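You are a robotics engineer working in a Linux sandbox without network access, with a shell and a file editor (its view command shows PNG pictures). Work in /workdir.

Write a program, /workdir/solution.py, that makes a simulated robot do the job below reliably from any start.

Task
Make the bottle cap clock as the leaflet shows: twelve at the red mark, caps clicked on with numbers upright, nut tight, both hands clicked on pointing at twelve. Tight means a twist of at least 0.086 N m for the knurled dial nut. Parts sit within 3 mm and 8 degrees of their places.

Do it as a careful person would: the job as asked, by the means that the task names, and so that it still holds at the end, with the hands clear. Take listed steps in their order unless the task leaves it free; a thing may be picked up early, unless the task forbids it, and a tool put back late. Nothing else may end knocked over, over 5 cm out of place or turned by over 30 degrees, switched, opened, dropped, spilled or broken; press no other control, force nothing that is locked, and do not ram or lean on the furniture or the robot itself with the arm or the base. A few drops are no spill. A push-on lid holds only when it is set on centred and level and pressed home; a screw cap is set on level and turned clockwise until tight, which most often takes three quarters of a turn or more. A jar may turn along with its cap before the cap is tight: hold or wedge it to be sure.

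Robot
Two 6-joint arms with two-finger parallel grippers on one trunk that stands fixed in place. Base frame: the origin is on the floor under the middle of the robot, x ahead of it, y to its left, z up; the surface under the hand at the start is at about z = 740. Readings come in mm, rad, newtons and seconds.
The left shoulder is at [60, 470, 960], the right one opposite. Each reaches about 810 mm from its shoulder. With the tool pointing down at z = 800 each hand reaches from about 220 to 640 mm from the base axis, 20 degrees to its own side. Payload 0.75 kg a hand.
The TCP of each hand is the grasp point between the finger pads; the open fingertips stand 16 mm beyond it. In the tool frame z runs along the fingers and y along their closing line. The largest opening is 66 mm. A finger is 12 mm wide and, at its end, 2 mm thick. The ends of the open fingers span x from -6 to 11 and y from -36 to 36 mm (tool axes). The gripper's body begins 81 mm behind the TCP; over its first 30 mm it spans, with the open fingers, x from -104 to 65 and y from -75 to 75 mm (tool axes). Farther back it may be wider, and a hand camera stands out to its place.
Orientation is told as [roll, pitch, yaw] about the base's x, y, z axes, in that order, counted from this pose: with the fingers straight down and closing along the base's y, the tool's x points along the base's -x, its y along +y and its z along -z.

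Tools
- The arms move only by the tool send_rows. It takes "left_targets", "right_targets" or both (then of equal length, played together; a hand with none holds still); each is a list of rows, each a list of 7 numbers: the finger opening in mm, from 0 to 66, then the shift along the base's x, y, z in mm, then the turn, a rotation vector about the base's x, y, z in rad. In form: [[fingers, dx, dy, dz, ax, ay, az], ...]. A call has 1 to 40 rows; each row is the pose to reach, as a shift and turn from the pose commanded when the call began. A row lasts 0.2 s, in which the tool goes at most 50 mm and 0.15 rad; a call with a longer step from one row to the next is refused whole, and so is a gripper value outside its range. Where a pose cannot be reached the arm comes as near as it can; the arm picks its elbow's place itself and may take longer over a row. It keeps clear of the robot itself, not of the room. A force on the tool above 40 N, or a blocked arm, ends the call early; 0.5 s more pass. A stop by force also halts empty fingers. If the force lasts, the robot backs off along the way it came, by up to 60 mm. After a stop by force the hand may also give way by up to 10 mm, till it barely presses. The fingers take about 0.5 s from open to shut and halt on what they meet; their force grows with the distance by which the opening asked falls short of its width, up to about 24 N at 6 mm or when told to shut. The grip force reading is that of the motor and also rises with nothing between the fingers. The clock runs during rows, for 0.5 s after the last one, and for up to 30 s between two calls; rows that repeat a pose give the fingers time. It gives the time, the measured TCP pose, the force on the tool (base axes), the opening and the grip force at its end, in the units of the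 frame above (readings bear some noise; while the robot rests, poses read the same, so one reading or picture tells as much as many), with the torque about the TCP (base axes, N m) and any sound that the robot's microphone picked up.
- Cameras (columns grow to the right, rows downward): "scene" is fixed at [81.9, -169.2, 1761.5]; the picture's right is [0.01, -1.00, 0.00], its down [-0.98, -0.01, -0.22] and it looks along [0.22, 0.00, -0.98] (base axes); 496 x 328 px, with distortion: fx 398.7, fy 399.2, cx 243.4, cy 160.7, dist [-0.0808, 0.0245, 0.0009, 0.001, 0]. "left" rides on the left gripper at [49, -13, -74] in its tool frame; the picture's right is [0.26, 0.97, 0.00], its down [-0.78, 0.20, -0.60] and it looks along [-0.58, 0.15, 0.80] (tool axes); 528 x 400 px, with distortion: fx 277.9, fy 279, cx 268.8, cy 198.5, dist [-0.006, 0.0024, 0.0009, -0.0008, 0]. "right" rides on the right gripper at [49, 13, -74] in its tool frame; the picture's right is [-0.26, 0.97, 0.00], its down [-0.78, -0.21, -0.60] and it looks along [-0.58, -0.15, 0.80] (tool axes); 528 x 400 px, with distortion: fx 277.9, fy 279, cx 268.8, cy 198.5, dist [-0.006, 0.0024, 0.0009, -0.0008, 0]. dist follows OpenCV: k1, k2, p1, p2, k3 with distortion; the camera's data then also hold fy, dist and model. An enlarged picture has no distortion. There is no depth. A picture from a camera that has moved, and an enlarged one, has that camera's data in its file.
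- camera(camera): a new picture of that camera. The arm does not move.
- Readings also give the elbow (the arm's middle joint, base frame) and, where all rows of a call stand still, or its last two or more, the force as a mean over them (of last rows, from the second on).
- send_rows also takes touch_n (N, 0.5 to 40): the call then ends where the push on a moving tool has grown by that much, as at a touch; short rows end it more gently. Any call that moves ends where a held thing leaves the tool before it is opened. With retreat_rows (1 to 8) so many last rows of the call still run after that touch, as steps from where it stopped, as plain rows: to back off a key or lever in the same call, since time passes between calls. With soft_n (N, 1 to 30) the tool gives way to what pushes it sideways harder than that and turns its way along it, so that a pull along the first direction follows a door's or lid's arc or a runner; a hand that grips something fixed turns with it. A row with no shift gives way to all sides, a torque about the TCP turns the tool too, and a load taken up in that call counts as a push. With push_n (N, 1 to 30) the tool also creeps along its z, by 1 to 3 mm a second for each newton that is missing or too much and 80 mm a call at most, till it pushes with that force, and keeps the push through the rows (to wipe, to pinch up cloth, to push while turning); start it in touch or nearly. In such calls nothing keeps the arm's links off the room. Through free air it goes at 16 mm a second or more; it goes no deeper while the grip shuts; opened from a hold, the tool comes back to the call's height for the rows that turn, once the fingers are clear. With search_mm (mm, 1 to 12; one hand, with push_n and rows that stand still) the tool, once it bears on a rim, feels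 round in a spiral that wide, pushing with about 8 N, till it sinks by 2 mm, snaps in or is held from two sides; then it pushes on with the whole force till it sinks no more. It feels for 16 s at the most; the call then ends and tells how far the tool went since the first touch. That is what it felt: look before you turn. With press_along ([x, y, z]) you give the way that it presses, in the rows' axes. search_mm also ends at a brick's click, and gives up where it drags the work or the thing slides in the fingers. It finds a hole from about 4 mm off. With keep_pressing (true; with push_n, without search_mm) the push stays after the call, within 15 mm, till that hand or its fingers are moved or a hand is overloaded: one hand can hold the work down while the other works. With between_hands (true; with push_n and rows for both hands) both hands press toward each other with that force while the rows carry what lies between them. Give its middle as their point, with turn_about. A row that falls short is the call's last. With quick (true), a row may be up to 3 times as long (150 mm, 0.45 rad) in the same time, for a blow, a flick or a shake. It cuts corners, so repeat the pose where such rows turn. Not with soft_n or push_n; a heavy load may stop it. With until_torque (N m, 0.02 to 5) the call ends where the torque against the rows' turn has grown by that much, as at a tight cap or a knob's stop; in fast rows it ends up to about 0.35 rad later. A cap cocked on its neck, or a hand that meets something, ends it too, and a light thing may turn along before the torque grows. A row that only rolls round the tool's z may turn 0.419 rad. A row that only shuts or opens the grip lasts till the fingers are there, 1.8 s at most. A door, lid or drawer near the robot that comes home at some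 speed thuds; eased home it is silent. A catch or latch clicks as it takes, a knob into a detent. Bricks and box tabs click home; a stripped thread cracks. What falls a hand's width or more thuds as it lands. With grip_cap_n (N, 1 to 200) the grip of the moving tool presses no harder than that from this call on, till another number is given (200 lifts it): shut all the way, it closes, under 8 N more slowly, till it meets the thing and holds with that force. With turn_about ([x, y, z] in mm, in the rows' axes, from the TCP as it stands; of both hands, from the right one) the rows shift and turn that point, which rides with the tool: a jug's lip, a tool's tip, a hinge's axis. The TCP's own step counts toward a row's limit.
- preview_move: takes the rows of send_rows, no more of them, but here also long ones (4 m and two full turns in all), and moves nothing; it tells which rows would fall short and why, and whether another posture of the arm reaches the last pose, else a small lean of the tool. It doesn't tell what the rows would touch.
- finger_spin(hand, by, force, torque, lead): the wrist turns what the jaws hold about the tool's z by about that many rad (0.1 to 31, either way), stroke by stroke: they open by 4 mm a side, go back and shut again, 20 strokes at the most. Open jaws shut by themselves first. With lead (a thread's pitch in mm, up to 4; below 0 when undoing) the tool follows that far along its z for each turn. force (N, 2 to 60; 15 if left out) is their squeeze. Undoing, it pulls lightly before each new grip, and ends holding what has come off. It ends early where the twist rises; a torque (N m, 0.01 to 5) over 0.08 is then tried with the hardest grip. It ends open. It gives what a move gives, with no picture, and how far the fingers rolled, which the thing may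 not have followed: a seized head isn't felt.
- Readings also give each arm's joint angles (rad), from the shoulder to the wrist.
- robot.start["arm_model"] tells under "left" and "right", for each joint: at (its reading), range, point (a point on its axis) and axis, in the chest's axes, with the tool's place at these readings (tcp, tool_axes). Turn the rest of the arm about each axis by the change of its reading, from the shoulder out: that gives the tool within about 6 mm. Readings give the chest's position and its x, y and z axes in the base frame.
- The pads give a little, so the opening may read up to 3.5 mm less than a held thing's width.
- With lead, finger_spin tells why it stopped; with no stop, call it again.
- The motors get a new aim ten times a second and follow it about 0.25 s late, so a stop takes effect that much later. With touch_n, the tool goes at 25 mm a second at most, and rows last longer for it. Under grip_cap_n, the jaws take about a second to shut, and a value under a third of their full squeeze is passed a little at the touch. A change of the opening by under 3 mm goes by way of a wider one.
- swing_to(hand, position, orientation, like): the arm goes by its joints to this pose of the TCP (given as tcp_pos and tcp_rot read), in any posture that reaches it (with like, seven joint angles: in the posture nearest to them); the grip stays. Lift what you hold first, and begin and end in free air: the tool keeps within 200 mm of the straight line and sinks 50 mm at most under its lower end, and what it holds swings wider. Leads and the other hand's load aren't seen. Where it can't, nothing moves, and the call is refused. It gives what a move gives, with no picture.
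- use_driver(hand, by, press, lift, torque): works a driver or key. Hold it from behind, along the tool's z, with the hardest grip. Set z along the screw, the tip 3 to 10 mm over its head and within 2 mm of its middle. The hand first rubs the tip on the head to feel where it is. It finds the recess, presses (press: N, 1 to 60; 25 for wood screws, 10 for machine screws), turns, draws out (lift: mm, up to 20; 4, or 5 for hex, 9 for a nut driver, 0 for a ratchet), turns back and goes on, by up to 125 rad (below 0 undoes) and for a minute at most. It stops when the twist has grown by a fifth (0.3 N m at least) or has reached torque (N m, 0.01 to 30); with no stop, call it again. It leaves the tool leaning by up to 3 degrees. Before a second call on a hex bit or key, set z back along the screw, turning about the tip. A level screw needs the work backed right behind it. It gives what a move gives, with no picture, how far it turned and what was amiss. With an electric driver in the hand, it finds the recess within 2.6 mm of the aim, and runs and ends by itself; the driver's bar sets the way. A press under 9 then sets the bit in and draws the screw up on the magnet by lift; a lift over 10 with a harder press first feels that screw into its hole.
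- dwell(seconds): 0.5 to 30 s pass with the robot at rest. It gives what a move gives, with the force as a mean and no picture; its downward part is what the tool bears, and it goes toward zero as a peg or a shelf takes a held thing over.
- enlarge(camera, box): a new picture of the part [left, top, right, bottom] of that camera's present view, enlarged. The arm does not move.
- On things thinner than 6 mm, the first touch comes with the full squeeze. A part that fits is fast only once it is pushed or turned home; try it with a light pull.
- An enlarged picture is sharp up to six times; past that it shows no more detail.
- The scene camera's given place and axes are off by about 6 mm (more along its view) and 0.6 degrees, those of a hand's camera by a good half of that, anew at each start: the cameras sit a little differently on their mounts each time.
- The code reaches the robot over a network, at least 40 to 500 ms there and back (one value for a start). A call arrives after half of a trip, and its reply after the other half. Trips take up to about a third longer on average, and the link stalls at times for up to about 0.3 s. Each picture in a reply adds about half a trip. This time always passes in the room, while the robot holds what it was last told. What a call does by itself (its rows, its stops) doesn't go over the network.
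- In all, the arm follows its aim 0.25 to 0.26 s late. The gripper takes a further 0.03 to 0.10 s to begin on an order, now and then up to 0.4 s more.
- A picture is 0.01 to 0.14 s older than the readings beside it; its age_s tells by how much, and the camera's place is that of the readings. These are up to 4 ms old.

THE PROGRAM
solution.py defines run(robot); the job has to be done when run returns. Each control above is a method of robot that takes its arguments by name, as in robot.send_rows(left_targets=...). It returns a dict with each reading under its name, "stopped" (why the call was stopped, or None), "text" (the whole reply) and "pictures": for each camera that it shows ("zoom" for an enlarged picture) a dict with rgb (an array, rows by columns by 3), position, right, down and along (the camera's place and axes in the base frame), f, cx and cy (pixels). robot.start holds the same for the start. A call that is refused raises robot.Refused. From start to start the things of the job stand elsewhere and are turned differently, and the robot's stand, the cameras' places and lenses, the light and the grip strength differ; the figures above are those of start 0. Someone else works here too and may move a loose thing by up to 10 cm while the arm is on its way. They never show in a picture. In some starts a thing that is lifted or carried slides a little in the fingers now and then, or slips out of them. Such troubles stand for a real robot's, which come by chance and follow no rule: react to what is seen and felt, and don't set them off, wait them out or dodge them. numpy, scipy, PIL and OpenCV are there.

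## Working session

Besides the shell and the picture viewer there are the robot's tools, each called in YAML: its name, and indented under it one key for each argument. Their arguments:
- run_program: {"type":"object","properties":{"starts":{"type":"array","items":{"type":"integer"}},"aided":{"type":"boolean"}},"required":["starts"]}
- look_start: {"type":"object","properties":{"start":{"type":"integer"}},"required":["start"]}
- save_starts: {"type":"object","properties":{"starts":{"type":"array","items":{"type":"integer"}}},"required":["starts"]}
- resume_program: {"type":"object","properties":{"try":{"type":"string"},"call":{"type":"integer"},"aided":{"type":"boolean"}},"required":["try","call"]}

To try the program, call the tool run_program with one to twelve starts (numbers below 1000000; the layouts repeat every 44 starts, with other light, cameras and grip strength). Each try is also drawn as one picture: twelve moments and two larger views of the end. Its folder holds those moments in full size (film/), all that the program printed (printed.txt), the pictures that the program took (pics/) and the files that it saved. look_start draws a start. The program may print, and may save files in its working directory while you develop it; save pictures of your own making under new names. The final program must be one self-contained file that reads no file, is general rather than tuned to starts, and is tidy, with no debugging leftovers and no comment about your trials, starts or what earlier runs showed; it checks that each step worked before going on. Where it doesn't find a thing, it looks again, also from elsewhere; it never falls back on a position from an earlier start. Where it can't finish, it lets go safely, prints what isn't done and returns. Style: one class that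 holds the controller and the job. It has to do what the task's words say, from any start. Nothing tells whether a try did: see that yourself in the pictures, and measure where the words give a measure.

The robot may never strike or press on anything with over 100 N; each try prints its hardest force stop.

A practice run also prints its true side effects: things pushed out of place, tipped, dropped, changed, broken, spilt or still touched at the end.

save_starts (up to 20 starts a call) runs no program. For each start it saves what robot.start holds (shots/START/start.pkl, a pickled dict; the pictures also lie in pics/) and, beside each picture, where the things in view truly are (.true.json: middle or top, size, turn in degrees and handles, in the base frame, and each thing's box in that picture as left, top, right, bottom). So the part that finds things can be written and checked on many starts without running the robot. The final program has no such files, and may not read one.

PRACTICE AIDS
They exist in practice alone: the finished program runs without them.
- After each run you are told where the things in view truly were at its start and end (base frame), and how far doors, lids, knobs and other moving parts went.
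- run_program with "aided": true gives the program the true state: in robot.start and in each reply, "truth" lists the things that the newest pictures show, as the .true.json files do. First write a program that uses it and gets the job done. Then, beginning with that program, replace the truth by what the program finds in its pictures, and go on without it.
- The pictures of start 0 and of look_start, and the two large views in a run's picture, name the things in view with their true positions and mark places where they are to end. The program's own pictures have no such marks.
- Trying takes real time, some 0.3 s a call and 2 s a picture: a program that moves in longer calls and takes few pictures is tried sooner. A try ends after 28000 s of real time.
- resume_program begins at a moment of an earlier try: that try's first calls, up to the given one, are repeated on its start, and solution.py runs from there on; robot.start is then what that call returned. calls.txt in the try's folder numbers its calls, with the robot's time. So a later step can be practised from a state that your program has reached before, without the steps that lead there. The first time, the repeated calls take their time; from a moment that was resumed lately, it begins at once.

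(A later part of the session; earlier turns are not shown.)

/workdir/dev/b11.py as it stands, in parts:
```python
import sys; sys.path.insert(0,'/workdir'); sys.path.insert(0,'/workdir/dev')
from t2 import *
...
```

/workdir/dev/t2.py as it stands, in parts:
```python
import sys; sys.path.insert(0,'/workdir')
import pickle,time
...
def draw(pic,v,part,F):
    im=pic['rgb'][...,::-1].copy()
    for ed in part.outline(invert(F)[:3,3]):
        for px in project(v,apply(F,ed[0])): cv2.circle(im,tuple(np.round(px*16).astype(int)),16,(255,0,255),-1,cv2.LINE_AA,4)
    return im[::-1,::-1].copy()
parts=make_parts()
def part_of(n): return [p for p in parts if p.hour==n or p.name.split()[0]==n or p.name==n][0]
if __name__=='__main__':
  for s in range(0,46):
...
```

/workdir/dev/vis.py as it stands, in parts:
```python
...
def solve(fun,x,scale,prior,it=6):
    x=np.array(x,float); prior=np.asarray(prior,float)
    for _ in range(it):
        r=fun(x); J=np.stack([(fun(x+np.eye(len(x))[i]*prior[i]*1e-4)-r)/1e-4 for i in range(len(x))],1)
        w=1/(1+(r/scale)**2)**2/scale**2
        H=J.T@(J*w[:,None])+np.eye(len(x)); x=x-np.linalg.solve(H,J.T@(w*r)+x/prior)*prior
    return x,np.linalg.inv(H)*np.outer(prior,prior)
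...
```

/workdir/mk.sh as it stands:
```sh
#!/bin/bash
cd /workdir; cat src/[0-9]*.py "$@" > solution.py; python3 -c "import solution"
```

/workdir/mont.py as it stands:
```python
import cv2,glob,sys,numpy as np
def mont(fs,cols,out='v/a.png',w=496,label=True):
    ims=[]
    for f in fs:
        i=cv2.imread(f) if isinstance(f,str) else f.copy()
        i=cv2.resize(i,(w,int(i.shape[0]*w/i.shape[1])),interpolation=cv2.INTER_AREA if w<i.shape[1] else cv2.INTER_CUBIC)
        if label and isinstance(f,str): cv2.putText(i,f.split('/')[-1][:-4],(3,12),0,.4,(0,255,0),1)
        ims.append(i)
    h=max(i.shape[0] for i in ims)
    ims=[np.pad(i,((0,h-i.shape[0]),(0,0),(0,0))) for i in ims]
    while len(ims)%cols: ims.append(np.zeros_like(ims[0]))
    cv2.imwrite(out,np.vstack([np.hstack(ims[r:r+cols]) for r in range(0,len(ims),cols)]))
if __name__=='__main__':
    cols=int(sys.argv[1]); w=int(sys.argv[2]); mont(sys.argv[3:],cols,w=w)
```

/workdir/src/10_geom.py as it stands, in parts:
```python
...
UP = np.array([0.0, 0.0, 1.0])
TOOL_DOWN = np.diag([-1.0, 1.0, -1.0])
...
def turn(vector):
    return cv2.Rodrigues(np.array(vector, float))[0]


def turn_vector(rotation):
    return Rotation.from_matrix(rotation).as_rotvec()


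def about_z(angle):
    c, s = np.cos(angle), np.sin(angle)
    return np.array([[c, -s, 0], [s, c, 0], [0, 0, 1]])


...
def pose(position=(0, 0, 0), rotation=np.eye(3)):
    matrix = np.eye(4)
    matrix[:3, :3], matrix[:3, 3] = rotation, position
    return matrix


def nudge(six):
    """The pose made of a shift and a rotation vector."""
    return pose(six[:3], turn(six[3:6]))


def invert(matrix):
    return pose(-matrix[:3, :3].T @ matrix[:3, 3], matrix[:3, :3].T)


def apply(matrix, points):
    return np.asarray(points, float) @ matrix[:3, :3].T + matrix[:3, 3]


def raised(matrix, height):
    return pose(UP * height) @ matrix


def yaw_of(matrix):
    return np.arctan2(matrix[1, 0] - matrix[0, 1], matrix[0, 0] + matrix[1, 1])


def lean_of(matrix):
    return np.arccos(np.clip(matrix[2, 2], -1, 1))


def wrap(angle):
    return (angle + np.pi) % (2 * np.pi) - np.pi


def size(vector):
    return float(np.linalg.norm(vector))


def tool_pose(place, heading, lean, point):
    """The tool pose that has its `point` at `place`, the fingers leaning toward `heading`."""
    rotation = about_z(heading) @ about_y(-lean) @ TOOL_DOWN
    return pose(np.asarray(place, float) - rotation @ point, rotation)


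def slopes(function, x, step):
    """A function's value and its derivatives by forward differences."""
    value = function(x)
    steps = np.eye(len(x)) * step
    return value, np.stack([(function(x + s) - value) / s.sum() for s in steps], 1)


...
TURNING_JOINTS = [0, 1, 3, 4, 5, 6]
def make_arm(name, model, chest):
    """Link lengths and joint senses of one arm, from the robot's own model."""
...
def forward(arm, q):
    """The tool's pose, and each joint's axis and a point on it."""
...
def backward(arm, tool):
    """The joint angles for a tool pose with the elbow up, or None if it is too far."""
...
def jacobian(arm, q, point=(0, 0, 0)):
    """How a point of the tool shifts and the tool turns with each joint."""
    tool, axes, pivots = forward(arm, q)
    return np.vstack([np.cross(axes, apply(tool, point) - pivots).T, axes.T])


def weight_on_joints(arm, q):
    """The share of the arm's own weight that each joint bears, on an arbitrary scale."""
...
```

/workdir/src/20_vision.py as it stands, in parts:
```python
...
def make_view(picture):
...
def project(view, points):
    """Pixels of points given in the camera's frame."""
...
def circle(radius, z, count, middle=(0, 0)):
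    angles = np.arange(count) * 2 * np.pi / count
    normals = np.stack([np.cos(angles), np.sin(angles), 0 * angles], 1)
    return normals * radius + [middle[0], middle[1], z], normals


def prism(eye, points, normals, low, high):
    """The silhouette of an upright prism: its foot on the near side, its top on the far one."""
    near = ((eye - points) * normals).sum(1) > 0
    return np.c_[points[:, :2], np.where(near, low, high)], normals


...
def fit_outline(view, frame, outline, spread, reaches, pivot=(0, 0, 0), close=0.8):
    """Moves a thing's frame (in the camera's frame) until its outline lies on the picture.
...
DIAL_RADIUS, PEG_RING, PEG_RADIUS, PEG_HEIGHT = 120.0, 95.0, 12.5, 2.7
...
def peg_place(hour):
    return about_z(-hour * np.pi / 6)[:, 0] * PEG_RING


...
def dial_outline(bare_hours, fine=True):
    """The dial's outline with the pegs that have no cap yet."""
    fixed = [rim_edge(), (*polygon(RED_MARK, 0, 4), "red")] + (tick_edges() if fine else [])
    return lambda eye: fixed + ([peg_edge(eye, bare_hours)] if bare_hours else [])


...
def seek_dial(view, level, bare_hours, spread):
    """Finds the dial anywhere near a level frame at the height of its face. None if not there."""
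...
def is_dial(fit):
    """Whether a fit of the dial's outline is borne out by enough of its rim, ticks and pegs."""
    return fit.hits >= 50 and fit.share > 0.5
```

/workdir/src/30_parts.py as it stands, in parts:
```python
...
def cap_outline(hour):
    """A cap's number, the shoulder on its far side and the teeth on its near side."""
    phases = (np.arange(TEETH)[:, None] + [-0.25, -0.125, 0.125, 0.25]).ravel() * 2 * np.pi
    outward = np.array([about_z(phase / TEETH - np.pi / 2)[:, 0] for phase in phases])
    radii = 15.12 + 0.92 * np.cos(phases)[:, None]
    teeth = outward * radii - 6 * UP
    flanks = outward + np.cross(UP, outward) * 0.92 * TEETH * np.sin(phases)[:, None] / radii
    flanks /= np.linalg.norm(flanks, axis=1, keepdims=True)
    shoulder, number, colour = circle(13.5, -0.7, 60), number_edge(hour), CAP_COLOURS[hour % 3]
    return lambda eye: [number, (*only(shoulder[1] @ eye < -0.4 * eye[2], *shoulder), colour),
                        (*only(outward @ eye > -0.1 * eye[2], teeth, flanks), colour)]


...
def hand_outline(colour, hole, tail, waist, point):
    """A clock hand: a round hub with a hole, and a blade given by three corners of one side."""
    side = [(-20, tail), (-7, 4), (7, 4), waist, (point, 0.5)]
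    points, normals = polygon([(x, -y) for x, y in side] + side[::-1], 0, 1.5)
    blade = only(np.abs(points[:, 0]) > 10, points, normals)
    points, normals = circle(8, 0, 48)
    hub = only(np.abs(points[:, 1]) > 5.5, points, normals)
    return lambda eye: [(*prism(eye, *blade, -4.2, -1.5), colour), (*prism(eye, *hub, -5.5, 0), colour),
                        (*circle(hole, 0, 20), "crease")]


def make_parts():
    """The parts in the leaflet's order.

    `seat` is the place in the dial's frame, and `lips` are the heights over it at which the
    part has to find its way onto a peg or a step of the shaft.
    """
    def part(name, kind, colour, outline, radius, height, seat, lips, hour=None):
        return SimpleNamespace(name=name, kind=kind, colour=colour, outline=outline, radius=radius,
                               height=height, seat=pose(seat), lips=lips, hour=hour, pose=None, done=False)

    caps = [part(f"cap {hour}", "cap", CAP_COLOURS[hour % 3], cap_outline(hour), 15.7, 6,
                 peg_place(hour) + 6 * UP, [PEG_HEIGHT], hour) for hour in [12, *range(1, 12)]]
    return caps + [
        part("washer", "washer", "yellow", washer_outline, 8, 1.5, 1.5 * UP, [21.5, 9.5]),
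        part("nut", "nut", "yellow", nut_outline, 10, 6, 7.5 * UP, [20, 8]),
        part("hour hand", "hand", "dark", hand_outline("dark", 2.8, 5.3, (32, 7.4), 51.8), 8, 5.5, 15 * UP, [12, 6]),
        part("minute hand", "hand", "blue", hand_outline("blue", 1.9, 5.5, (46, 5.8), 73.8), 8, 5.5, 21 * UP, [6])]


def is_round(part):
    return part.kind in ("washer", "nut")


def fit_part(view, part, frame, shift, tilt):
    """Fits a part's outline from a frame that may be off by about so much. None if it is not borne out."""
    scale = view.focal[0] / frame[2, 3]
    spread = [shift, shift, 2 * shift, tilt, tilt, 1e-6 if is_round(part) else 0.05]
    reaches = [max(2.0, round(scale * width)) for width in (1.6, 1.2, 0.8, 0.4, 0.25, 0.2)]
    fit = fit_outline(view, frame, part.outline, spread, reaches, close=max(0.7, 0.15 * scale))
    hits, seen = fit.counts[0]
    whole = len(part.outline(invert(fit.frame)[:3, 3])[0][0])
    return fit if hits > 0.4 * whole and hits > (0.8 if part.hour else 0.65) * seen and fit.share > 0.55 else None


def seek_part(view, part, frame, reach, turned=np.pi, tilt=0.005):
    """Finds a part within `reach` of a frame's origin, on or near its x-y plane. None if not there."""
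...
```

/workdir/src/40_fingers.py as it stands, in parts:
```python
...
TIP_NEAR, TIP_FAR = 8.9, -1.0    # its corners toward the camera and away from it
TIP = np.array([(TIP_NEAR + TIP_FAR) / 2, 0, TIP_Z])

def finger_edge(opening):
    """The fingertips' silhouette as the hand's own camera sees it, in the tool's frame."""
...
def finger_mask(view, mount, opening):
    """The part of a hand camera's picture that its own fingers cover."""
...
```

```bash
cd /workdir && python3 - <<'EOF'
p='src/30_parts.py'; s=open(p).read()
s=s.replace("radii = 15.12 + 0.92","radii = 15.2 + 0.92").replace("circle(13.5, -0.7, 60)","circle(13.38, -0.7, 60)")
s=s.replace("prism(eye, *blade, -4.2, -1.5)","prism(eye, *blade, -5.5, -2)")
s=s.replace('5.3, (32, 7.4), 51.8)','5.2, (32, 7.3), 51.8)').replace('5.5, (46, 5.8), 73.8)','5.4, (46, 5.7), 73.8)')
s=s.replace('''    fit = fit_outline(view, frame, part.outline, spread, reaches, close=max(0.7, 0.15 * scale))''',
'''    close = max(0.7, scale * (0.3 if part.kind == "nut" else 0.15))
    fit = fit_outline(view, frame, part.outline, spread, reaches, close=close)''')
open(p,'w').write(s)
p='src/40_fingers.py'; s=open(p).read()
s+='''def gripper_points(opening, mount):
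    """Points all over the fingers, and round the camera and the gripper's body, in the tool's frame."""
    fingers = [(x, side * (opening / 2 + y), TOUCH_Z - back)
               for side in (-1, 1) for back in (0, 4, 8, 13, 19, 27, 36, 48)
               for x in np.linspace(TIP_FAR - 0.37 * back, TIP_NEAR + 0.12 * back, 4)
               for y in np.linspace(0, 2 + 0.74 * back, 3)]
    across = np.linspace(-25, 25, 9)
    camera = apply(mount, [(x, y, z) for x in across for y in across if 25 in (abs(x), abs(y)) for z in (3, -25)])
    body = [(x, y, -81) for x in (-104, 65) for y in np.linspace(-75, 75, 21)]
    return np.vstack([fingers, camera, body])


def grip_for(part, heading, lean):
    """The tool's pose in a part's frame, with the fingertips' lower corner just above its underside."""
    slant = np.clip(lean / 0.3, -1, 1)
    touch = np.array([TIP[0] + 2.5 * slant, 0, TOUCH_Z])
    depth = part.height - 1.2 - 2.5 * abs(np.sin(lean)) if part.kind != "washer" else 3.5
    return tool_pose(-UP * depth, heading, lean, touch)


'''
s=s.replace('''TIP = np.array''','''TOUCH_Z = 14.5                   # where their pads end
TIP = np.array''')
open(p,'w').write(s)
EOF
cat > src/50_ctl.py <<'EOF'
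# ------------------------------------------------------- controller and job

FACE_Z = 775.0                                           # the dial's face, until it is measured
STIFFNESS = np.array([240, 240, 240, 70, 80, 40]) * 1e3  # N mm per rad
SAG = 2500 / STIFFNESS                                   # rad per unit of weight_on_joints
DEAD_BAND = np.array([5, 10, 6, 3.5, 3, 4.5]) * 1e-3     # friction, as an angle of the command
ROW_SHIFT, ROW_TURN = 45.0, 0.14
CLEAR = 40                                               # height over the face for moving about
VIEW_POINT = np.array([-14.0, 0, 105])                   # well in sight, in the tool's frame

# The estimate holds 18 errors an arm (joint zeros, sag under weight, camera mount) and the dial.
ARM_ERRORS = np.array([0.035] * 6 + [0.001, 0.01, 0.02, 0.02, 0.02, 0.001] + [4] * 3 + [0.006] * 3)
DIAL = slice(36, 40)


class Setback(Exception):
    """A step did not work out; it may be tried again after a new look."""


class ClockBuilder:
    def __init__(self, robot):
        self.robot = robot
        start = robot.start
        self.arms = [make_arm(name, start["arm_model"][name], np.array(start["chest position"]))
                     for name in ("left", "right")]
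        self.estimate = np.zeros(40)
        self.covariance = np.diag(np.r_[ARM_ERRORS, ARM_ERRORS, 100, 100, 3, 1] ** 2)
        self.heard = ""
        self.take_readings(start)
        for index, arm in enumerate(self.arms):
            arm.errors = slice(18 * index, 18 * index + 18)
            arm.lens = make_view(start["pictures"][arm.name])
            arm.command = forward(arm, arm.q)[0]
            arm.nominal_mount = invert(arm.command) @ arm.lens.pose
            arm.bias, arm.band = np.zeros(6), DEAD_BAND.copy()
            arm.opening, arm.in_step, arm.parked = 66.0, False, False
        self.parts = make_parts()
        self.dial_known = False

    # ---- readings and the arms' true poses

    def take_readings(self, reply):
        """Sharpens the noisy joint angles with the tool's pose, and keeps what was heard."""
        self.reply = reply
        self.heard += "".join(line for line in reply.get("text", "").splitlines() if line.startswith("heard"))
        for arm in self.arms:
            q = np.array(reply[f"{arm.name}_joint angles"])[TURNING_JOINTS] * arm.signs
            tool = forward(arm, q)[0]
            rotation = Rotation.from_euler("xyz", reply[f"{arm.name}_tcp_rot"]).as_matrix() @ TOOL_DOWN
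            weights = np.array([10] * 3 + [1500] * 3)
            error = np.r_[reply[f"{arm.name}_tcp_pos"] - tool[:3, 3], turn_vector(rotation @ tool[:3, :3].T)]
            slope = jacobian(arm, q) * weights[:, None]
            arm.q = q + np.linalg.solve(slope.T @ slope + 1e6 * np.eye(6), slope.T @ (error * weights))
            arm.width = reply[f"{arm.name}_gripper_width"]
        return reply

    def joint_errors(self, arm, q, estimate=None):
        errors = (self.estimate if estimate is None else estimate)[arm.errors]
        return errors[:6] + errors[6:12] * weight_on_joints(arm, q)

    def tool(self, arm, q=None, estimate=None):
        """Where the tool truly is at these joint readings."""
        q = arm.q if q is None else q
        return forward(arm, q + self.joint_errors(arm, q, estimate))[0]

    def mount(self, arm, estimate=None):
        """The camera's pose in the tool's frame."""
        return arm.nominal_mount @ nudge((self.estimate if estimate is None else estimate)[arm.errors][12:])

    def dial(self, estimate=None):
        x, y, z, yaw = (self.estimate if estimate is None else estimate)[DIAL]
        return pose([x, y, FACE_Z + z], about_z(yaw))

    def joints_for(self, arm, tool):
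        """The joint readings at which the tool truly has this pose, or None."""
        q = backward(arm, tool)
        return None if q is None else q - self.joint_errors(arm, q)

    def strain(self, arm, tool):
        """How near a pose is to the arm's limits: 0 is at ease, from 1 on it is not to be used."""
        q = self.joints_for(arm, tool)
        if q is None:
            return np.inf
        return max(0, (q[1] - 0.95) / 0.17, (0.9 - q[2]) / 0.35, (q[2] - 2.3) / 0.3, (0.55 - q[4]) / 0.3,
                   (q[4] - 1.8) / 0.3, (abs(q[3]) - 0.8) / 0.6, (abs(q[5]) - 2.2) / 0.6)

    def learn(self, misfit, noise):
        """Corrects the estimate so that `misfit`, a function of it, comes to zero."""
        x = self.estimate
        for _ in range(3):
            error, slope = slopes(misfit, x, 1e-5)
            gain = self.covariance @ slope.T @ np.linalg.inv(slope @ self.covariance @ slope.T + noise)
            x = self.estimate - gain @ (error + slope @ (self.estimate - x))
        self.estimate = x
        self.covariance = self.covariance - gain @ slope @ self.covariance

    # ---- moving

    def aim(self, arm, q):
        """The joint command that holds the arm at these readings against its weight."""
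        return q + arm.bias - SAG * weight_on_joints(arm, q)

    def load(self, arm, force, point):
        """How far the joint commands must lie beyond a contact to press on it with a force."""
        return jacobian(arm, arm.q, point)[:3].T @ force / STIFFNESS

    def send(self, arm, commands, opening=None, **options):
        """Plays joint commands, one a row; steps that are too long are split."""
        if opening is not None:
            arm.opening = float(np.clip(opening, 0, 66))
        poses, last = [], arm.command
        for q in commands:
            goal = forward(arm, np.clip(q, arm.limits[:, 0] + 0.005, arm.limits[:, 1] - 0.005))[0]
            step = np.r_[goal[:3, 3] - last[:3, 3], turn_vector(goal[:3, :3] @ last[:3, :3].T)]
            count = int(max(size(step[:3]) / ROW_SHIFT, size(step[3:]) / ROW_TURN)) + 1
            poses += [pose(last[:3, 3] + step[:3] * k / count, turn(step[3:] * k / count) @ last[:3, :3])
                      for k in range(1, count + 1)]
            last = goal
        for first in range(0, len(poses), 40):
            batch = poses[first:first + 40]
            rows = [[arm.opening, *(goal[:3, 3] - arm.command[:3, 3]).tolist(),
                     *turn_vector(goal[:3, :3] @ arm.command[:3, :3].T).tolist()] for goal in batch]
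            reply = self.take_readings(self.robot.send_rows(**{f"{arm.name}_targets": rows}, **options))
            arm.command = batch[-1]
            if reply["stopped"] or "out of reach" in reply["text"]:
                self.lose_step(arm)
                raise Setback(reply["stopped"] or f"the {arm.name} arm fell short")

    def lose_step(self, arm):
        """Notes that the robot has changed the arm's command by itself."""
        arm.command, arm.in_step = forward(arm, self.aim(arm, arm.q))[0], False

    def get_in_step(self, arm):
        """Gives the arm an absolute command, so that the shifts of later rows are exact. In free air."""
        arm.bias[:] = 0
        tool = forward(arm, self.aim(arm, arm.q))[0]
        like = np.zeros(7)
        like[TURNING_JOINTS] = arm.q * arm.signs
        angles = Rotation.from_matrix(tool[:3, :3] @ TOOL_DOWN).as_euler("xyz")
        self.take_readings(self.robot.swing_to(hand=arm.name, position=tool[:3, 3].tolist(),
                                               orientation=angles.tolist(), like=like.tolist()))
        arm.command, arm.in_step = tool, True

    def path(self, arm, goals, speed):
        """Joint readings along straight lines through tool poses, one a row, easing in and out."""
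        path = [arm.q]
        for goal in goals:
            first, last = path[-1], self.joints_for(arm, goal)
            if last is None:
                raise Setback(f"the {arm.name} arm cannot reach {goal[:3, 3].round()}")
            start = self.tool(arm, first)[:3, 3]
            count = int(max(size(goal[:3, 3] - start) / (0.2 * speed), np.abs(last - first).max() / 0.1)) + 2
            for share in np.arange(1, count + 1) / count:
                share -= 0.5 * np.sin(2 * np.pi * share) / (2 * np.pi)
                q = first + (last - first) * share
                on_line = self.joints_for(arm, pose(start + (goal[:3, 3] - start) * share, self.tool(arm, q)[:3, :3]))
                path.append(q if on_line is None or np.abs(on_line - q).max() > 0.5 else on_line)
        return np.array(path[1:])

    def follow(self, arm, path, opening=None, free=True):
        """Follows joint readings, leading each joint by its friction; in free air it learns from the miss."""
        start = arm.q
        steps = np.diff(np.vstack([start, path]), axis=0)
        lead = np.clip(steps * len(path) / 0.0015, -1, 1)
        commands = [self.aim(arm, q) + way * arm.band for q, way in zip(path, lead)]
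        self.send(arm, commands + [commands[-1], self.aim(arm, path[-1])], opening)
        if free:
            miss, travel = path[-1] - arm.q, np.abs(path[-1] - start)
            stuck = np.abs(arm.q - start) < 0.0007
            miss = np.clip(miss + stuck * lead[-1] * 0.0015, -0.012, 0.012) * (travel > 0.0012)
            arm.bias += miss * np.where(travel > 0.03, 0.5, 0.3)
            arm.band = np.clip(arm.band + 0.15 * miss * lead[-1], 0.3 * DEAD_BAND, 2.2 * DEAD_BAND)

    def glide(self, arm, *goals, speed=150, opening=None, free=True):
        self.follow(arm, self.path(arm, goals, speed), opening, free)

    def lifted(self, tool):
        """A tool pose raised, if need be, so that the fingertips pass over the clock."""
        return raised(tool, max(0, self.dial()[2, 3] + CLEAR - apply(tool, TIP)[2]))

    def travel(self, arm, goal, opening=None):
        """Goes up, across and down to a tool pose, after the other arm has made room."""
        for other in self.arms:
            if other is not arm and not other.parked:
                self.park(other)
        self.rise(arm)
        arm.parked = False
        over = self.lifted(goal)
        self.glide(arm, *([over, goal] if over[2, 3] > goal[2, 3] + 1 else [goal]), opening=opening)

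    def rise(self, arm):
        tool = self.tool(arm)
        if self.lifted(tool)[2, 3] > tool[2, 3] + 4:
            self.glide(arm, self.lifted(tool), speed=80, free=False)
        if not arm.in_step:
            self.get_in_step(arm)

    def park(self, arm):
        self.rise(arm)
        self.glide(arm, tool_pose([340, 400 * arm.side, 920], 0, 0, TIP))
        arm.parked = True

    def settle(self, arm, goal, point, across, upward, tries=12):
        """Brings a point of the tool within `across` and `upward` of where a tool pose has it.

        The shoulder and elbow move in coarse jerks, so the wrist alone does the last millimetres.
        """
        for attempt in range(tries + 1):
            tool = self.tool(arm)
            shift = apply(goal, point) - apply(tool, point)
            twist = turn_vector(goal[:3, :3] @ tool[:3, :3].T)
            coarse = abs(shift[2]) > upward or size(shift[:2]) > 3 or size(twist[:2]) > 0.025
            if not coarse and size(shift[:2]) < across and abs(twist[2]) < 0.02:
                return True
            if attempt == tries:
                return False
            weights = np.array([1, 1, 1 if coarse else 0.1, 60, 60, 60])
            moving = np.array([coarse] * 3 + [True] * 3)
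            for _ in range(2):
                slope = jacobian(arm, arm.q, point) * weights[:, None] * moving
                step = np.linalg.solve(slope.T @ slope + 400 * np.eye(6), slope.T @ (np.r_[shift, twist] * weights))
                moving &= np.abs(step) > [0.002, 0.001, 0.003, 0.0005, 0.0005, 0.008]
            self.follow(arm, np.array([arm.q + step * moving]))

    def set_fingers(self, arm, opening, **options):
        rows = 2 + int(abs(opening - arm.width) / 30)
        self.send(arm, [self.aim(arm, arm.q)] * rows, opening, **options)

    # ---- looking

    def look(self, arm, place=None, radius=0):
        """A picture of the hand's camera, enlarged to a radius round a place if one is given."""
        if place is None:
            picture = self.robot.camera(camera=arm.name)["pictures"][arm.name]
        else:
            point = apply(invert(self.tool(arm) @ self.mount(arm)), place)
            height = np.clip(radius * arm.lens.focal[1] / point[2], 34, arm.lens.shape[1] / 2)
            half = arm.lens.shape / arm.lens.shape[1] * height
            middle = np.clip(project(arm.lens, point), half, arm.lens.shape - half)
            box = np.round(np.r_[middle - half, middle + half]).astype(int).tolist()
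            picture = self.robot.enlarge(camera=arm.name, box=box)["pictures"]["zoom"]
        view = make_view(picture)
        q = backward(arm, view.pose @ invert(arm.nominal_mount))
        if q is not None and np.abs(q - arm.q).max() < 0.05:
            arm.q = q
        view.q = arm.q
        view.hidden = finger_mask(view, self.mount(arm), arm.width)
        return view

    def camera(self, arm, view, estimate=None):
        """Where the hand's camera truly was for a picture."""
        return self.tool(arm, view.q, estimate) @ self.mount(arm, estimate)

    def learn_from_fingers(self, arm):
        """Finds where the camera sits on the hand from its own fingertips. Over the bright dial."""
        view = self.look(arm, apply(self.tool(arm), TIP), arm.width / 2 + 6)
        view.hidden *= 0
        edge = finger_edge(arm.width)
        fit = fit_outline(view, invert(self.mount(arm)), lambda eye: [edge], [3, 3, 3, 1e-3, 1e-3, 1e-3],
                          (30, 16, 8, 4, 2, 2), TIP)
        if fit.share < 0.6:
            return False
        seen = apply(fit.frame, TIP)
        self.learn(lambda estimate: apply(self.mount(arm, estimate), seen) - TIP, np.eye(3) * 0.25 ** 2)
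        return True

    def dial_misfit(self, arm, view, frame, estimate=None):
        """How far the dial of the estimate lies from a frame fitted in a picture, near the fingertips."""
        pivot = apply(invert(frame) @ invert(self.mount(arm)), TIP)
        gap = invert(frame) @ invert(self.camera(arm, view, estimate)) @ self.dial(estimate)
        return np.r_[apply(gap, pivot) - pivot, turn_vector(gap[:3, :3])]

    def see_dial(self, arm):
        """Fits the dial in a new picture and learns from it. Gives its pose as seen from here, or None."""
        view = self.look(arm)
        bare = [part.hour for part in self.parts if part.hour and not part.done]
        expected = invert(self.camera(arm, view)) @ self.dial()
        fit = fit_outline(view, expected, dial_outline(bare), [5, 5, 5, 0.03, 0.03, 0.03], (8, 6, 4, 3, 2, 2))
        if not (self.dial_known and is_dial(fit)):
            under = invert(self.camera(arm, view)) @ pose([*apply(self.tool(arm), VIEW_POINT)[:2], self.dial()[2, 3]])
            fit = seek_dial(view, under, bare, [3, 3, 10, 0.06, 0.06, 0.01])
            if fit is None:
                return None

        def misfit(estimate):
            return self.dial_misfit(arm, view, fit.frame, estimate)

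        noise = np.diag(np.array([0.4] * 3 + [0.002] * 3) ** 2) * max(1, 250 / fit.hits)
        error, slope = slopes(misfit, self.estimate, 1e-5)
        if not self.dial_known or error @ np.linalg.solve(slope @ self.covariance @ slope.T + noise, error) > 25:
            seen = self.camera(arm, view) @ fit.frame
            self.estimate[[36, 37, 39]] = *seen[:2, 3], yaw_of(seen)
            self.covariance[[36, 37, 39], [36, 37, 39]] += 100 ** 2, 100 ** 2, 1
            self.dial_known = True
        self.learn(misfit, noise)
        arm.sights.append((view, fit.frame))
        return self.camera(arm, view) @ fit.frame

EOF
cat > src/60_job.py <<'EOF'
    # ---- finding the dial and the parts

    def go_to_view(self, place, turn_by=0, arms=None):
        """Takes the arm that is most at ease to where it overlooks a place. None if neither can."""
        views = []
        for arm in arms or self.arms:
            away = place - arm.shoulder
            for lean in (-0.3, -0.1, 0.1, 0.3):
                goal = tool_pose(place, np.arctan2(away[1], away[0]) + turn_by * (lean < 0.2), lean, VIEW_POINT)
                views.append((self.strain(arm, goal), lean + size(away) / 1000, goal, arm))
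        strain, _, goal, arm = min(views, key=lambda view: view[0] + view[1])
        if strain > 1:
            return None
        self.travel(arm, goal, opening=66)
        return arm

    def find_dial(self, arms=None):
        """Looks for the dial where it was, and then all over the table."""
        spots = [(x, y) for y in (-50, 70, -170, 200, -300) for x in (440, 330, 540)]
        for x, y in [self.dial()[:2, 3]] * self.dial_known + spots:
            for turn_by in (0, 1):
                arm = self.go_to_view(np.array([x, y, self.dial()[2, 3]]), turn_by, arms)
                if arm and self.see_dial(arm) is not None:
                    return
        raise Setback("the dial is nowhere to be seen")

    def calibrate(self, arm):
        """Learns an arm's errors from pictures of the dial in many postures."""
        before = self.estimate.copy(), self.covariance.copy()
        for _ in range(4):
            self.estimate, self.covariance = before[0].copy(), before[1].copy()
            arm.sights, fingers_seen = [], 0
            self.find_dial([arm])
            away = (self.dial()[:3, 3] - arm.shoulder) * [1, 1, 0]
            heading = np.arctan2(away[1], away[0])
            for turn_by, lean, back, height in ((0, 0, 30, 90), (-1.3, 0, 20, 80), (1.3, 0, 20, 80), (0, 0.5, 50, 70),
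                                                (0.6, 0.5, 40, 60), (-0.6, 0.5, 40, 60), (2.2 * arm.side, 0, 40, 70),
                                                (0, -0.2, 70, 70), (0, 0.2, 0, 60), (0, 0, 30, 45)):
                goals = [tool_pose(self.dial()[:3, 3] - away / size(away) * (back + more) + UP * height,
                                   heading + turn_by, lean, TIP) for more in range(0, 100, 20)]
                goal = next((goal for goal in goals if self.strain(arm, goal) < 1), None)
                if goal is not None:
                    self.travel(arm, goal, opening=40)
                    if turn_by == 0 and lean == 0 or not fingers_seen:
                        fingers_seen += self.learn_from_fingers(arm)
                    self.see_dial(arm)
            misfits = [size(self.dial_misfit(arm, *sight)[:3]) for sight in arm.sights]
            debug('calibrated', arm.name, fingers_seen, np.round(misfits, 1), self.estimate[DIAL])
            if fingers_seen and len(misfits) >= 6 and max(misfits) < 2:
                return
        raise Setback(f"the {arm.name} arm's pictures of the dial do not agree")

    def survey(self, parts, near=None):
        """Looks over the table, nearest to a place first, until it has seen all these parts."""
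        for part in parts:
            part.pose = None
        middle = self.dial()[:3, 3]
        spots = [middle + [x, y, -10] for x in (0, -90, 90) for y in (240, -240, 140, -140, 0, 330, -330)]
        if near is not None:
            spots.sort(key=lambda spot: size(spot[:2] - near[:2]))
        for turn_by in (0, 1.2):
            for spot in spots:
                arm = self.go_to_view(spot, turn_by)
                if arm is None:
                    continue
                view = self.look(arm)
                camera = self.camera(arm, view)
                for part in parts:
                    if part.pose is None and (fit := seek_part(view, part, invert(camera) @ pose(spot), 150)):
                        part.pose = camera @ fit.frame
                debug('survey', arm.name, spot, [part.name for part in parts if part.pose is None], view=view, arm=arm)
                if all(part.pose is not None for part in parts):
                    return

    def see_part(self, arm, part, expected, reach, turned, tilt):
        """A part's pose from an enlarged picture of where it is expected, or None."""
        length = 25 if part.kind == "hand" else 0
        view = self.look(arm, apply(expected, [length / 2, 0, -2]), part.radius + length + reach + 3)
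        camera = self.camera(arm, view)
        frame = invert(camera) @ expected
        fit = fit_part(view, part, frame, 2, tilt)
        if fit is None or fit.share < 0.75:
            fit = seek_part(view, part, frame, reach + 3, turned, tilt) or fit
        debug(None, view=view, arm=arm, part=part, fit=fit, expected=expected)
        return fit and camera @ fit.frame

    # ---- choosing grips

    def obstacles(self, but):
        """What stands on the table, as upright cylinders: x, y, radius and top."""
        x, y, z = self.dial()[:3, 3]
        things = [(x, y, DIAL_RADIUS, z), (x, y, 4, z + 21.5)] * (but.kind == "cap" or 1)
        for part in self.parts:
            where = self.dial() @ part.seat if part.done else part.pose
            if part.hour and part is not but:
                things.append((*apply(self.dial(), peg_place(part.hour))[:2], PEG_RADIUS, z + PEG_HEIGHT))
            if part is not but and where is not None:
                for along in range(-16, 70, 8) if part.kind == "hand" else [0]:
                    x, y, top = apply(where, [along, 0, 0])
                    things.append((x, y, part.radius, top))
        return np.array(things)

    def crowding(self, arm, part, where, grip, opening, things):
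        """How hard it is to hold a part at a place: under 1 if the arm reaches and nothing is in the way."""
        tool = where @ grip
        strain = max(self.strain(arm, tool), self.strain(arm, raised(tool, 25)))
        if strain >= 1:
            return strain
        points = apply(tool, gripper_points(opening, self.mount(arm)))
        things = things[things[:, 3] > where[2, 3] - part.height + 1.5]
        gaps = np.maximum(np.linalg.norm(points[:, None, :2] - things[:, :2], axis=2) - things[:, 2],
                          points[:, 2:] - things[:, 3])
        return max(strain, (5 - gaps.min(initial=5)) / 4)

    def plan(self, part, targets, arms=None):
        """The easiest arm, grip and target for carrying a part to one of some poses. None if there is none."""
        things, best = self.obstacles(part), (np.inf, None)
        headings = np.arange(24) * np.pi / 12
        if part.kind == "hand":
            headings = np.add.outer([0, np.pi], [0, -0.15, 0.15, -0.3, 0.3]).ravel()
        for arm in arms or self.arms:
            for lean in (0, 0.15, -0.15, 0.3, -0.3, 0.4, 0.5, 0.6):
                for heading in headings:
                    grip = grip_for(part, heading, lean)
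                    base = 1.5 * abs(lean) + 0.05 * abs(wrap(yaw_of(part.pose) + heading + 0.5 * arm.side))
                    if base >= best[0]:
                        continue
                    at_pick = self.crowding(arm, part, part.pose, grip, 2 * part.radius + 10, things)
                    for target in targets if at_pick < 1 else []:
                        worst = max(at_pick, self.crowding(arm, part, target, grip, 2 * part.radius + 8, things))
                        if worst < 1 and base + worst < best[0]:
                            best = base + worst, (arm, grip, target)
        return best[1]

    # ---- handling a part

    def pick(self, arm, part, grip):
        """Takes a part up, and gives its pose in the tool's frame."""
        opening = 2 * part.radius + 10
        self.travel(arm, raised(part.pose @ grip, 22), opening=opening + 12)
        for height, reach in ((22, 8), (0, 2)):
            seen = self.see_part(arm, part, part.pose, reach, 0.3, 0.01)
            if seen is None:
                part.pose = None
                raise Setback(f"the {part.name} is not where it was")
            debug('seen', part.name, height, seen[:3, 3] - part.pose[:3, 3])
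            part.pose = pose(seen[:3, 3], about_z(yaw_of(seen)))
            goal = part.pose @ grip
            if height:
                self.glide(arm, raised(goal, 10), opening=opening)
                self.settle(arm, raised(goal, 10), TIP, 1.5, 2)
                self.glide(arm, goal, speed=30)
            ok = self.settle(arm, goal, TIP, 0.7, 0.7)
        debug('at grip', ok, apply(self.tool(arm), TIP) - apply(goal, TIP))
        held = invert(self.tool(arm)) @ part.pose
        self.set_fingers(arm, 0)
        if not -4 < arm.width - 2 * part.radius < 1.5:
            raise Setback(f"the fingers did not close on the {part.name}")
        return held

EOF
cat > src/05_dbg.py <<'EOF'
EOF
rm src/05_dbg.py
sed -i 's/arm.opening, arm.in_step, arm.parked = 66.0, False, False/arm.opening, arm.in_step, arm.parked, arm.sights = 66.0, False, False, []/' src/50_ctl.py
cat > dev/dbg.py <<'EOF'

import pickle, time as _time
np.set_printoptions(precision=2,suppress=True,linewidth=200)
LOG=[]; SPY=None
def debug(tag,*a,view=None,arm=None,part=None,fit=None,**kw):
    if tag is not None: print(f'{SPY.t:.0f}s #{SPY.n}',tag,*[round(float(x),2) if isinstance(x,float) else x for x in a])
    if view is not None:
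        c=SPY.c; pic=dict(SPY.pic); pic['rgb']=cv2.imencode('.png',pic['rgb'])[1]
        LOG.append(dict(tag=tag or 'part',n=SPY.n,pic=pic,C=c.camera(arm,view),mount=c.mount(arm),D=c.dial(),width=arm.width,arm=arm.name,name=part and part.name,F=fit and fit.frame,counts=fit and fit.counts,**kw))
class Spy:
    def __init__(s,rb): s.rb=rb; s.start=rb.start; s.Refused=rb.Refused; s.n=0; s.pic=None; s.t=0; s.truth=None; s.replies=[]; s.c=None
    def __getattr__(s,name):
        def call(**kw):
            r=getattr(s.rb,name)(**kw); s.n+=1; s.t=r.get('time',s.t)
            if r.get('pictures'): s.pic=list(r['pictures'].values())[0]
            if r.get('truth'): s.truth=r['truth']
            s.replies.append((name,{k:v for k,v in kw.items()},{k:v for k,v in r.items() if k not in('pictures','truth')}))
            ex=[l for l in r['text'].split('\n') if not l.startswith(('left_','right_','chest','time','taken')) and 'joints allow' not in l and 'of its own' not in l]
            if (ex or r['stopped']): print(f'  [{s.n}] {name}',ex)
            return r
        return call
def run(robot):
    global SPY
    SPY=rb=Spy(robot); rb.c=c=ClockBuilder(rb)
    try: body(c,rb)
    finally: pickle.dump(LOG,open('log.pkl','wb')); pickle.dump(rb.replies,open('replies.pkl','wb'))
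EOF
cat > dev/e6.py <<'EOF'
def body(c,rb):
    L,R=c.arms
    for a in c.arms: c.park(a)
    for a in (R,L): c.calibrate(a)
    c.survey(c.parts)
    for p in c.parts:
        if p.pose is not None: print(p.name,p.pose[:3,3]-c.dial()[:3,3],round(np.degrees(yaw_of(p.pose))),end='; ')
    print()
    P={p.hour or p.name:p for p in c.parts}
    def force(a): return np.array(c.reply.get(f'{a.name}_mean force',c.reply[f'{a.name}_contact_force']))
    for n,off in ((1,0),(3,1),(6,2),(9,0),(10,0),('washer',0),('hour hand',0),('minute hand',0)):
      p=P[n]
      try:
        T=c.dial()@p.seat; t=_time.time(); pl=c.plan(p,[T@pose(rotation=about_z(y)) for y in (np.arange(12)*np.pi/6 if is_round(p) else [0])])
        if pl is None: print('no plan',n); continue
        a,grip,T=pl; debug('plan',n,a.name,lean_of(grip@pose(rotation=TOOL_DOWN)),_time.time()-t)
        held=c.pick(a,p,grip); h0=held; c.travel(a,raised(T@invert(held),p.lips[0]+8))
        for k in range(2):
            W=c.see_part(a,p,c.tool(a)@held,3,.4,.1)
            if W is None: raise Setback('not seen in hand')
            held=invert(c.tool(a))@W; D=c.see_dial(a); d=invert(h0)@held
            if D is None: raise Setback('no dial')
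            debug('held',a.width,d[:3,3],turn_vector(d[:3,:3])*57.3,LOG[-1]['counts'],'dial',D[:3,3]-c.dial()[:3,3])
            S=D@p.seat@pose([off,0,0],about_z(yaw_of(invert(D)@W) if is_round(p) else 0)); goal=S@invert(held); pt=apply(held,-UP*p.height)
            ok=c.settle(a,raised(goal,p.lips[0]+2.5),pt,.3,1)
        err=lambda: apply(c.tool(a),pt)-apply(goal,pt)
        debug('hover',ok,err()); c.heard=''
        for k in range(12):
            z=err()[2]
            if z<.7: break
            c.glide(a,raised(goal,max(z-4,-1)),speed=15,free=False); debug(' down',err(),force(a))
            if err()[2]>z-.7: break
        if n!='washer':
          for F in (5,9,13,17,21,25,29):
            c.send(a,[c.aim(a,c.joints_for(a,raised(goal,err()[2])))+c.load(a,-UP*F,pt)]*3); debug(' press',F,err(),force(a))
            if 'click' in c.heard: break
        c.send(a,[c.aim(a,a.q)]*2); c.set_fingers(a,2*p.radius+9); c.glide(a,raised(c.tool(a),22),speed=60,free=False,opening=None)
        W=c.see_part(a,p,S,4,.4,.05); D=c.see_dial(a)
        if W is not None and D is not None: d=invert(D@p.seat)@W; debug('result',d[:3,3],turn_vector(d[:3,:3])*57.3,LOG[-1]['counts'])
        p.done=True
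      except Setback as e:
        print('SETBACK',e); c.set_fingers(a,50); c.rise(a)
    for a in c.arms: c.park(a)
EOF
./mk.sh dev/dbg.py dev/e6.py && cat > dev/show.py <<'EOF'
import sys; sys.path.insert(0,'/workdir'); sys.path.insert(0,'/workdir/dev')
from t2 import *
def load(run):
    log=[e for e in pickle.load(open(f'runs/{run}/log.pkl','rb')) if 'pic' in e]
    for e in log:
        if e['pic']['rgb'].ndim<3: e['pic']['rgb']=cv2.imdecode(e['pic']['rgb'],1)
    return log
def view_of(e):
    v=make_view(e['pic']); v.hidden=finger_mask(v,e['mount'],e['width']); return v
if __name__=='__main__':
    log=load(sys.argv[1]); sel=sys.argv[4:]; ims=[]
    for i,e in enumerate(log):
        rng=[s for s in sel if '-' in s]
        if sel and not(e['tag'] in sel or str(e.get('name')) in sel or str(e['n']) in sel or any(int(s.split('-')[0])<=e['n']<=int(s.split('-')[1]) for s in rng)): continue
        im=draw(e['pic'],view_of(e),part_of(e['name']),e['F']) if e.get('F') is not None and e.get('name') else e['pic']['rgb'][::-1,::-1,::-1].copy()
        cv2.putText(im,f"{e['n']} {e['tag']} {e.get('name')}",(4,22),0,.8,(0,255,0),2); ims.append(im)
    mont(ims,int(sys.argv[2]),w=int(sys.argv[3]))
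EOF
```

```text
(no output)
```

run_program:
  starts: [16,10]

```text
start 16: the program ran to its end; ended at 659 s after 375 calls; force stops 0; side effects: none; picture: runs/013_start16/film.png
truly, at the start (base frame, mm): clock dial middle [375.0, -25.0, 773.0], turned -90.0 degrees; brass washer middle [355.0, 280.0, 758.0], turned 90.0 degrees; number one cap middle [370.0, -197.0, 760.0], turned -70.0 degrees; number two cap middle [440.0, 147.0, 760.0], turned -125.0 degrees; number three cap middle [370.0, -262.0, 760.0], turned -82.0 degrees; number four cap middle [300.0, 147.0, 760.0], turned -35.0 degrees; number five cap middle [440.0, 212.0, 760.0], turned -105.0 degrees; number six cap middle [440.0, -197.0, 760.0], turned -60.0 degrees; number seven cap middle [300.0, 212.0, 760.0], turned -150.0 degrees; number eight cap middle [440.0, -262.0, 760.0], turned -78.0 degrees; number nine cap middle [370.0, 147.0, 760.0], turned -115.0 degrees; number ten cap middle [300.0, -197.0, 760.0], turned -50.0 degrees; number eleven cap middle [300.0, -262.0, 760.0], turned -98.0 degrees; number twelve cap middle [370.0, 212.0, 760.0], turned -135.0 degrees; knurled dial nut middle [425.0, 280.0, 758.0], turned 90.0 degrees; hour hand middle [326.0, -330.0, 760.0], turned -90.0 degrees
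truly, at the end (base frame, mm): clock dial middle [308.0, -4.0, 773.0], turned -89.0 degrees; brass washer middle [308.0, -4.0, 776.0], turned 84.0 degrees; number one cap middle [390.0, -51.0, 778.0], turned -89.0 degrees; number two cap middle [440.0, 147.0, 760.0], turned -125.0 degrees; number three cap middle [370.0, -262.0, 760.0], turned -82.0 degrees; number four cap middle [300.0, 147.0, 760.0], turned -35.0 degrees; number five cap middle [440.0, 212.0, 760.0], turned -105.0 degrees; number six cap middle [440.0, -197.0, 760.0], turned -60.0 degrees; number seven cap middle [300.0, 212.0, 760.0], turned -150.0 degrees; number eight cap middle [440.0, -262.0, 760.0], turned -78.0 degrees; number nine cap middle [306.0, 90.0, 779.0], turned -90.0 degrees; number ten cap middle [353.0, 78.0, 778.0], turned -89.0 degrees; number eleven cap middle [300.0, -262.0, 760.0], turned -98.0 degrees; number twelve cap middle [370.0, 212.0, 760.0], turned -135.0 degrees; knurled dial nut middle [425.0, 280.0, 758.0], turned 90.0 degrees; hour hand middle [324.0, -4.0, 787.0], turned -89.0 degrees
.08]
511s #262 held 13.8 [-0.28  0.38  0.06] [ 0.5  -0.42  0.02] [(21, 25), (22, 24)] dial [-0.72  0.46 -0.32]
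SETBACK not seen in hand
530s #277 plan hour hand right 0.0 0.03
537s #280 seen hour hand 22 [-1.37  1.18  1.32]
543s #285 seen hour hand 0 [-0.07  0.09  0.46]
550s #290 at grip True [ 0.38  0.49 -0.  ]
557s #295 held 14.0 [-0.38  0.24  1.39] [ 1.05  1.08 -1.11] [(50, 53), (4, 8), (11, 20)] dial [-0.03 -0.   -0.2 ]
566s #304 held 14.0 [-0.34  0.2   1.23] [ 1.97  0.82 -1.4 ] [(49, 52), (2, 8), (11, 20)] dial [-0.26 -0.36 -0.13]
570s #307 hover True [-0.24 -0.09 15.12]
572s #308  down [ 0.27 -0.52 10.4 ] [-1.3 -0.8 -0.6]
574s #309  down [-0.02 -1.16  7.09] [-1.1 -3.3  0.2]
575s #310  down [-0.05 -0.57  2.9 ] [-0.6 -1.5 -1.2]
  [311] send_rows ['heard: snap']
577s #311  down [-0.19 -0.37  1.22] [-0.8 -2.1 -0.8]
578s #312  down [ 0.21 -0.04  0.62] [ 0.1 -0.3  3.3]
580s #313  press 5 [ 0.08 -0.1   0.74] [1.05 1.38 4.99]
581s #314  press 9 [ 0.08 -0.07  0.65] [-0.09  0.03  5.56]
582s #315  press 13 [ 0.08 -0.16  0.46] [0.43 0.82 8.71]
583s #316  press 17 [ 0.16 -0.11  0.39] [ 0.56  1.15 14.3 ]
585s #317  press 21 [ 0.17 -0.07  0.23] [ 1.05  1.8  18.67]
586s #318  press 25 [ 0.19 -0.37 -0.14] [ 0.01  0.97 21.5 ]
587s #319  press 29 [-0.31 -0.7  -2.88] [ 0.63  2.4  21.66]
591s #324 result [-0.03  0.09  0.03] [ 0.34 -0.25 -0.19] [(72, 80), (17, 26), (15, 20)]
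591s #324 plan minute hand right 0.0 0.01
597s #327 seen minute hand 22 [-1.81 -0.39  1.76]
609s #337 seen minute hand 0 [0.08 0.19 0.13]
609s #337 at grip True [-0.5  -0.18 -0.06]
616s #342 held 14.0 [ 1.36  0.37 -2.83] [-2.49 -1.01 -0.52] [(62, 74), (0, 7), (15, 20)] dial [-0.25 -0.42 -0.2 ]
623s #349 held 14.0 [-0.8   0.    1.46] [-2.97  0.22 -1.26] [(57, 62), (2, 7), (12, 20)] dial [-0.16 -0.38 -0.17]
637s #359 hover True [-0.26  0.    9.34]
639s #360  down [0.9  1.81 7.96] [1.4 1.2 4.7]
640s #361  down [1.15 2.15 7.92] [-0.2 -1.   1.9]
642s #362  press 5 [0.74 0.59 7.9 ] [-0.53 -0.59  2.99]
643s #363  press 9 [-0.63 -1.32  4.08] [-0.38  0.54  2.7 ]
  [364] send_rows ['heard: snap']
644s #364  press 13 [-0.56 -0.9   1.89] [ 0.96  1.36 11.18]
645s #365  press 17 [-0.54 -0.86  1.68] [-0.44 -1.24 16.67]
646s #366  press 21 [-0.45 -0.77  1.48] [-0.54 -0.19 19.5 ]
648s #367  press 25 [-0.34 -1.05  1.29] [-0.7  -1.13 21.94]
649s #368  press 29 [-0.35 -0.8   0.2 ] [ 1.17  1.2  28.55]
  [369] send_rows ['heard: pop']
653s #373 result [-0.32  0.16  2.78] [ 1.51  5.48 -0.8 ] [(81, 105), (19, 26), (15, 20)]

start 10: the program crashed; ended at 834 s after 422 calls; force stops 0; side effects: none; picture: runs/013_start10/film.png
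truly, at the start (base frame, mm): clock dial middle [420.0, -58.0, 773.0], turned -89.0 degrees; brass washer middle [396.0, 246.0, 758.0], turned 91.0 degrees; number one cap middle [418.0, -230.0, 760.0], turned -69.0 degrees; number two cap middle [483.0, 115.0, 760.0], turned -124.0 degrees; number three cap middle [419.0, -295.0, 760.0], turned -81.0 degrees; number four cap middle [343.0, 113.0, 760.0], turned -34.0 degrees; number five cap middle [482.0, 180.0, 760.0], turned -104.0 degrees; number six cap middle [488.0, -229.0, 760.0], turned -59.0 degrees; number seven cap middle [342.0, 178.0, 760.0], turned -149.0 degrees; number eight cap middle [489.0, -294.0, 760.0], turned -77.0 degrees; number nine cap middle [413.0, 114.0, 760.0], turned -114.0 degrees; number ten cap middle [348.0, -231.0, 760.0], turned -49.0 degrees; number eleven cap middle [349.0, -296.0, 760.0], turned -97.0 degrees; number twelve cap middle [412.0, 179.0, 760.0], turned -134.0 degrees; knurled dial nut middle [466.0, 247.0, 758.0], turned 91.0 degrees; hour hand middle [376.0, -364.0, 760.0], turned -89.0 degrees
truly, at the end (base frame, mm): clock dial middle [407.0, -86.0, 773.0], turned -90.0 degrees; brass washer middle [416.0, -56.0, 776.0], turned 5.0 degrees; number one cap middle [489.0, -132.0, 778.0], turned -90.0 degrees; number two cap middle [483.0, 114.0, 760.0], turned -124.0 degrees; number four cap middle [343.0, 112.0, 760.0], turned -34.0 degrees; number five cap middle [482.0, 179.0, 760.0], turned -104.0 degrees; number six cap middle [313.0, -86.0, 778.0], turned -90.0 degrees; number seven cap middle [342.0, 177.0, 760.0], turned -149.0 degrees; number eight cap middle [489.0, -295.0, 760.0], turned -77.0 degrees; number nine cap middle [407.0, 8.0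, 778.0], turned -90.0 degrees; number ten cap middle [454.0, -5.0, 779.0], turned -92.0 degrees; number eleven cap middle [349.0, -297.0, 760.0], turned -97.0 degrees; number twelve cap middle [412.0, 178.0, 760.0], turned -134.0 degrees; knurled dial nut middle [466.0, 247.0, 758.0], turned 91.0 degrees; hour hand middle [376.0, -364.0, 760.0], turned -89.0 degrees; minute hand middle [482.0, -363.0, 760.0], turned -89.0 degrees
.02] [(93, 93), (16, 16), (34, 37)] dial [-0.12  0.25 -0.87]
746s #369 hover False [0.45 0.25 5.54]
748s #370  down [ 0.26 -0.7   2.16] [-4.3  6.1  0.8]
750s #371  down [ 0.67 -1.23  1.53] [-2.3  1.6  2.9]
751s #372  press 5 [ 0.64 -1.19  1.44] [ 0.66 -0.45  3.98]
  [373] send_rows ['heard: snap']
752s #373  press 9 [ 0.43 -0.89  0.16] [ 2.07 -1.82  8.78]
753s #374  press 13 [ 0.49 -0.89  0.22] [-1.54  1.9  12.35]
754s #375  press 17 [ 0.51 -0.88  0.03] [-2.68  2.77 17.57]
756s #376  press 21 [ 0.49 -0.77 -0.1 ] [-1.04  1.39 20.02]
757s #377  press 25 [ 0.35 -0.98 -0.67] [ 0.65 -0.63 24.88]
758s #378  press 29 [ 0.34 -0.93 -0.67] [-2.67  3.28 27.32]
762s #383 result [-0.33  0.22 -0.08] [-1.6  -1.27 -0.34] [(93, 93), (14, 14), (46, 47)]
762s #383 plan 10 right 0.4 0.26
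776s #387 seen cap 10 22 [-1.16 -1.26  1.33]
784s #394 seen cap 10 0 [-0.47 -0.18 -0.02]
784s #394 at grip True [0.35 0.16 0.46]
793s #399 held 27.8 [-0.74  0.48 -0.92] [-1.41 -9.86 -0.5 ] [(107, 107), (17, 21), (21, 40)] dial [-0.24 -0.71 -0.16]
  [401] send_rows ['stopped in row 3 (right hand): the held thing left the tool; the commanded pose is now the measured one']
SETBACK stopped in row 3 (right hand): the held thing left the tool; the commanded pose is now the measured one
800s #404 plan washer left 0.5 0.4
812s #408 seen washer 22 [-1.13 -0.33 -4.56]
820s #415 seen washer 0 [-0.41 -0.02 -0.22]
820s #415 at grip True [-0.02  0.48  0.52]
SETBACK no dial
Traceback (most recent call last):
  File "solution.py", line 1119, in run
    try: body(c,rb)
         ~~~~^^^^^^
  File "solution.py", line 1134, in body
    T=c.dial()@p.seat; t=_time.time(); pl=c.plan(p,[T@pose(rotation=about_z(y)) for y in (np.arange(12)*np.pi/6 if is_round(p) else [0])])
                                          ~~~~~~^^^^^^^^^^^^^^^^^^^^^^^^^^^^^^^^^^^^^^^^^^^^^^^^^^^^^^^^^^^^^^^^^^^^^^^^^^^^^^^^^^^^^^^^^^
  File "solution.py", line 1059, in plan
    base = 1.5 * abs(lean) + 0.05 * abs(wrap(yaw_of(part.pose) + heading + 0.5 * arm.side))
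                                             ~~~~~~^^^^^^^^^^^
  File "solution.py", line 64, in yaw_of
    return np.arctan2(matrix[1, 0] - matrix[0, 1], matrix[0, 0] + matrix[1, 1])
                      ~~~~~~^^^^^^
TypeError: 'NoneType' object is not subscriptable
```

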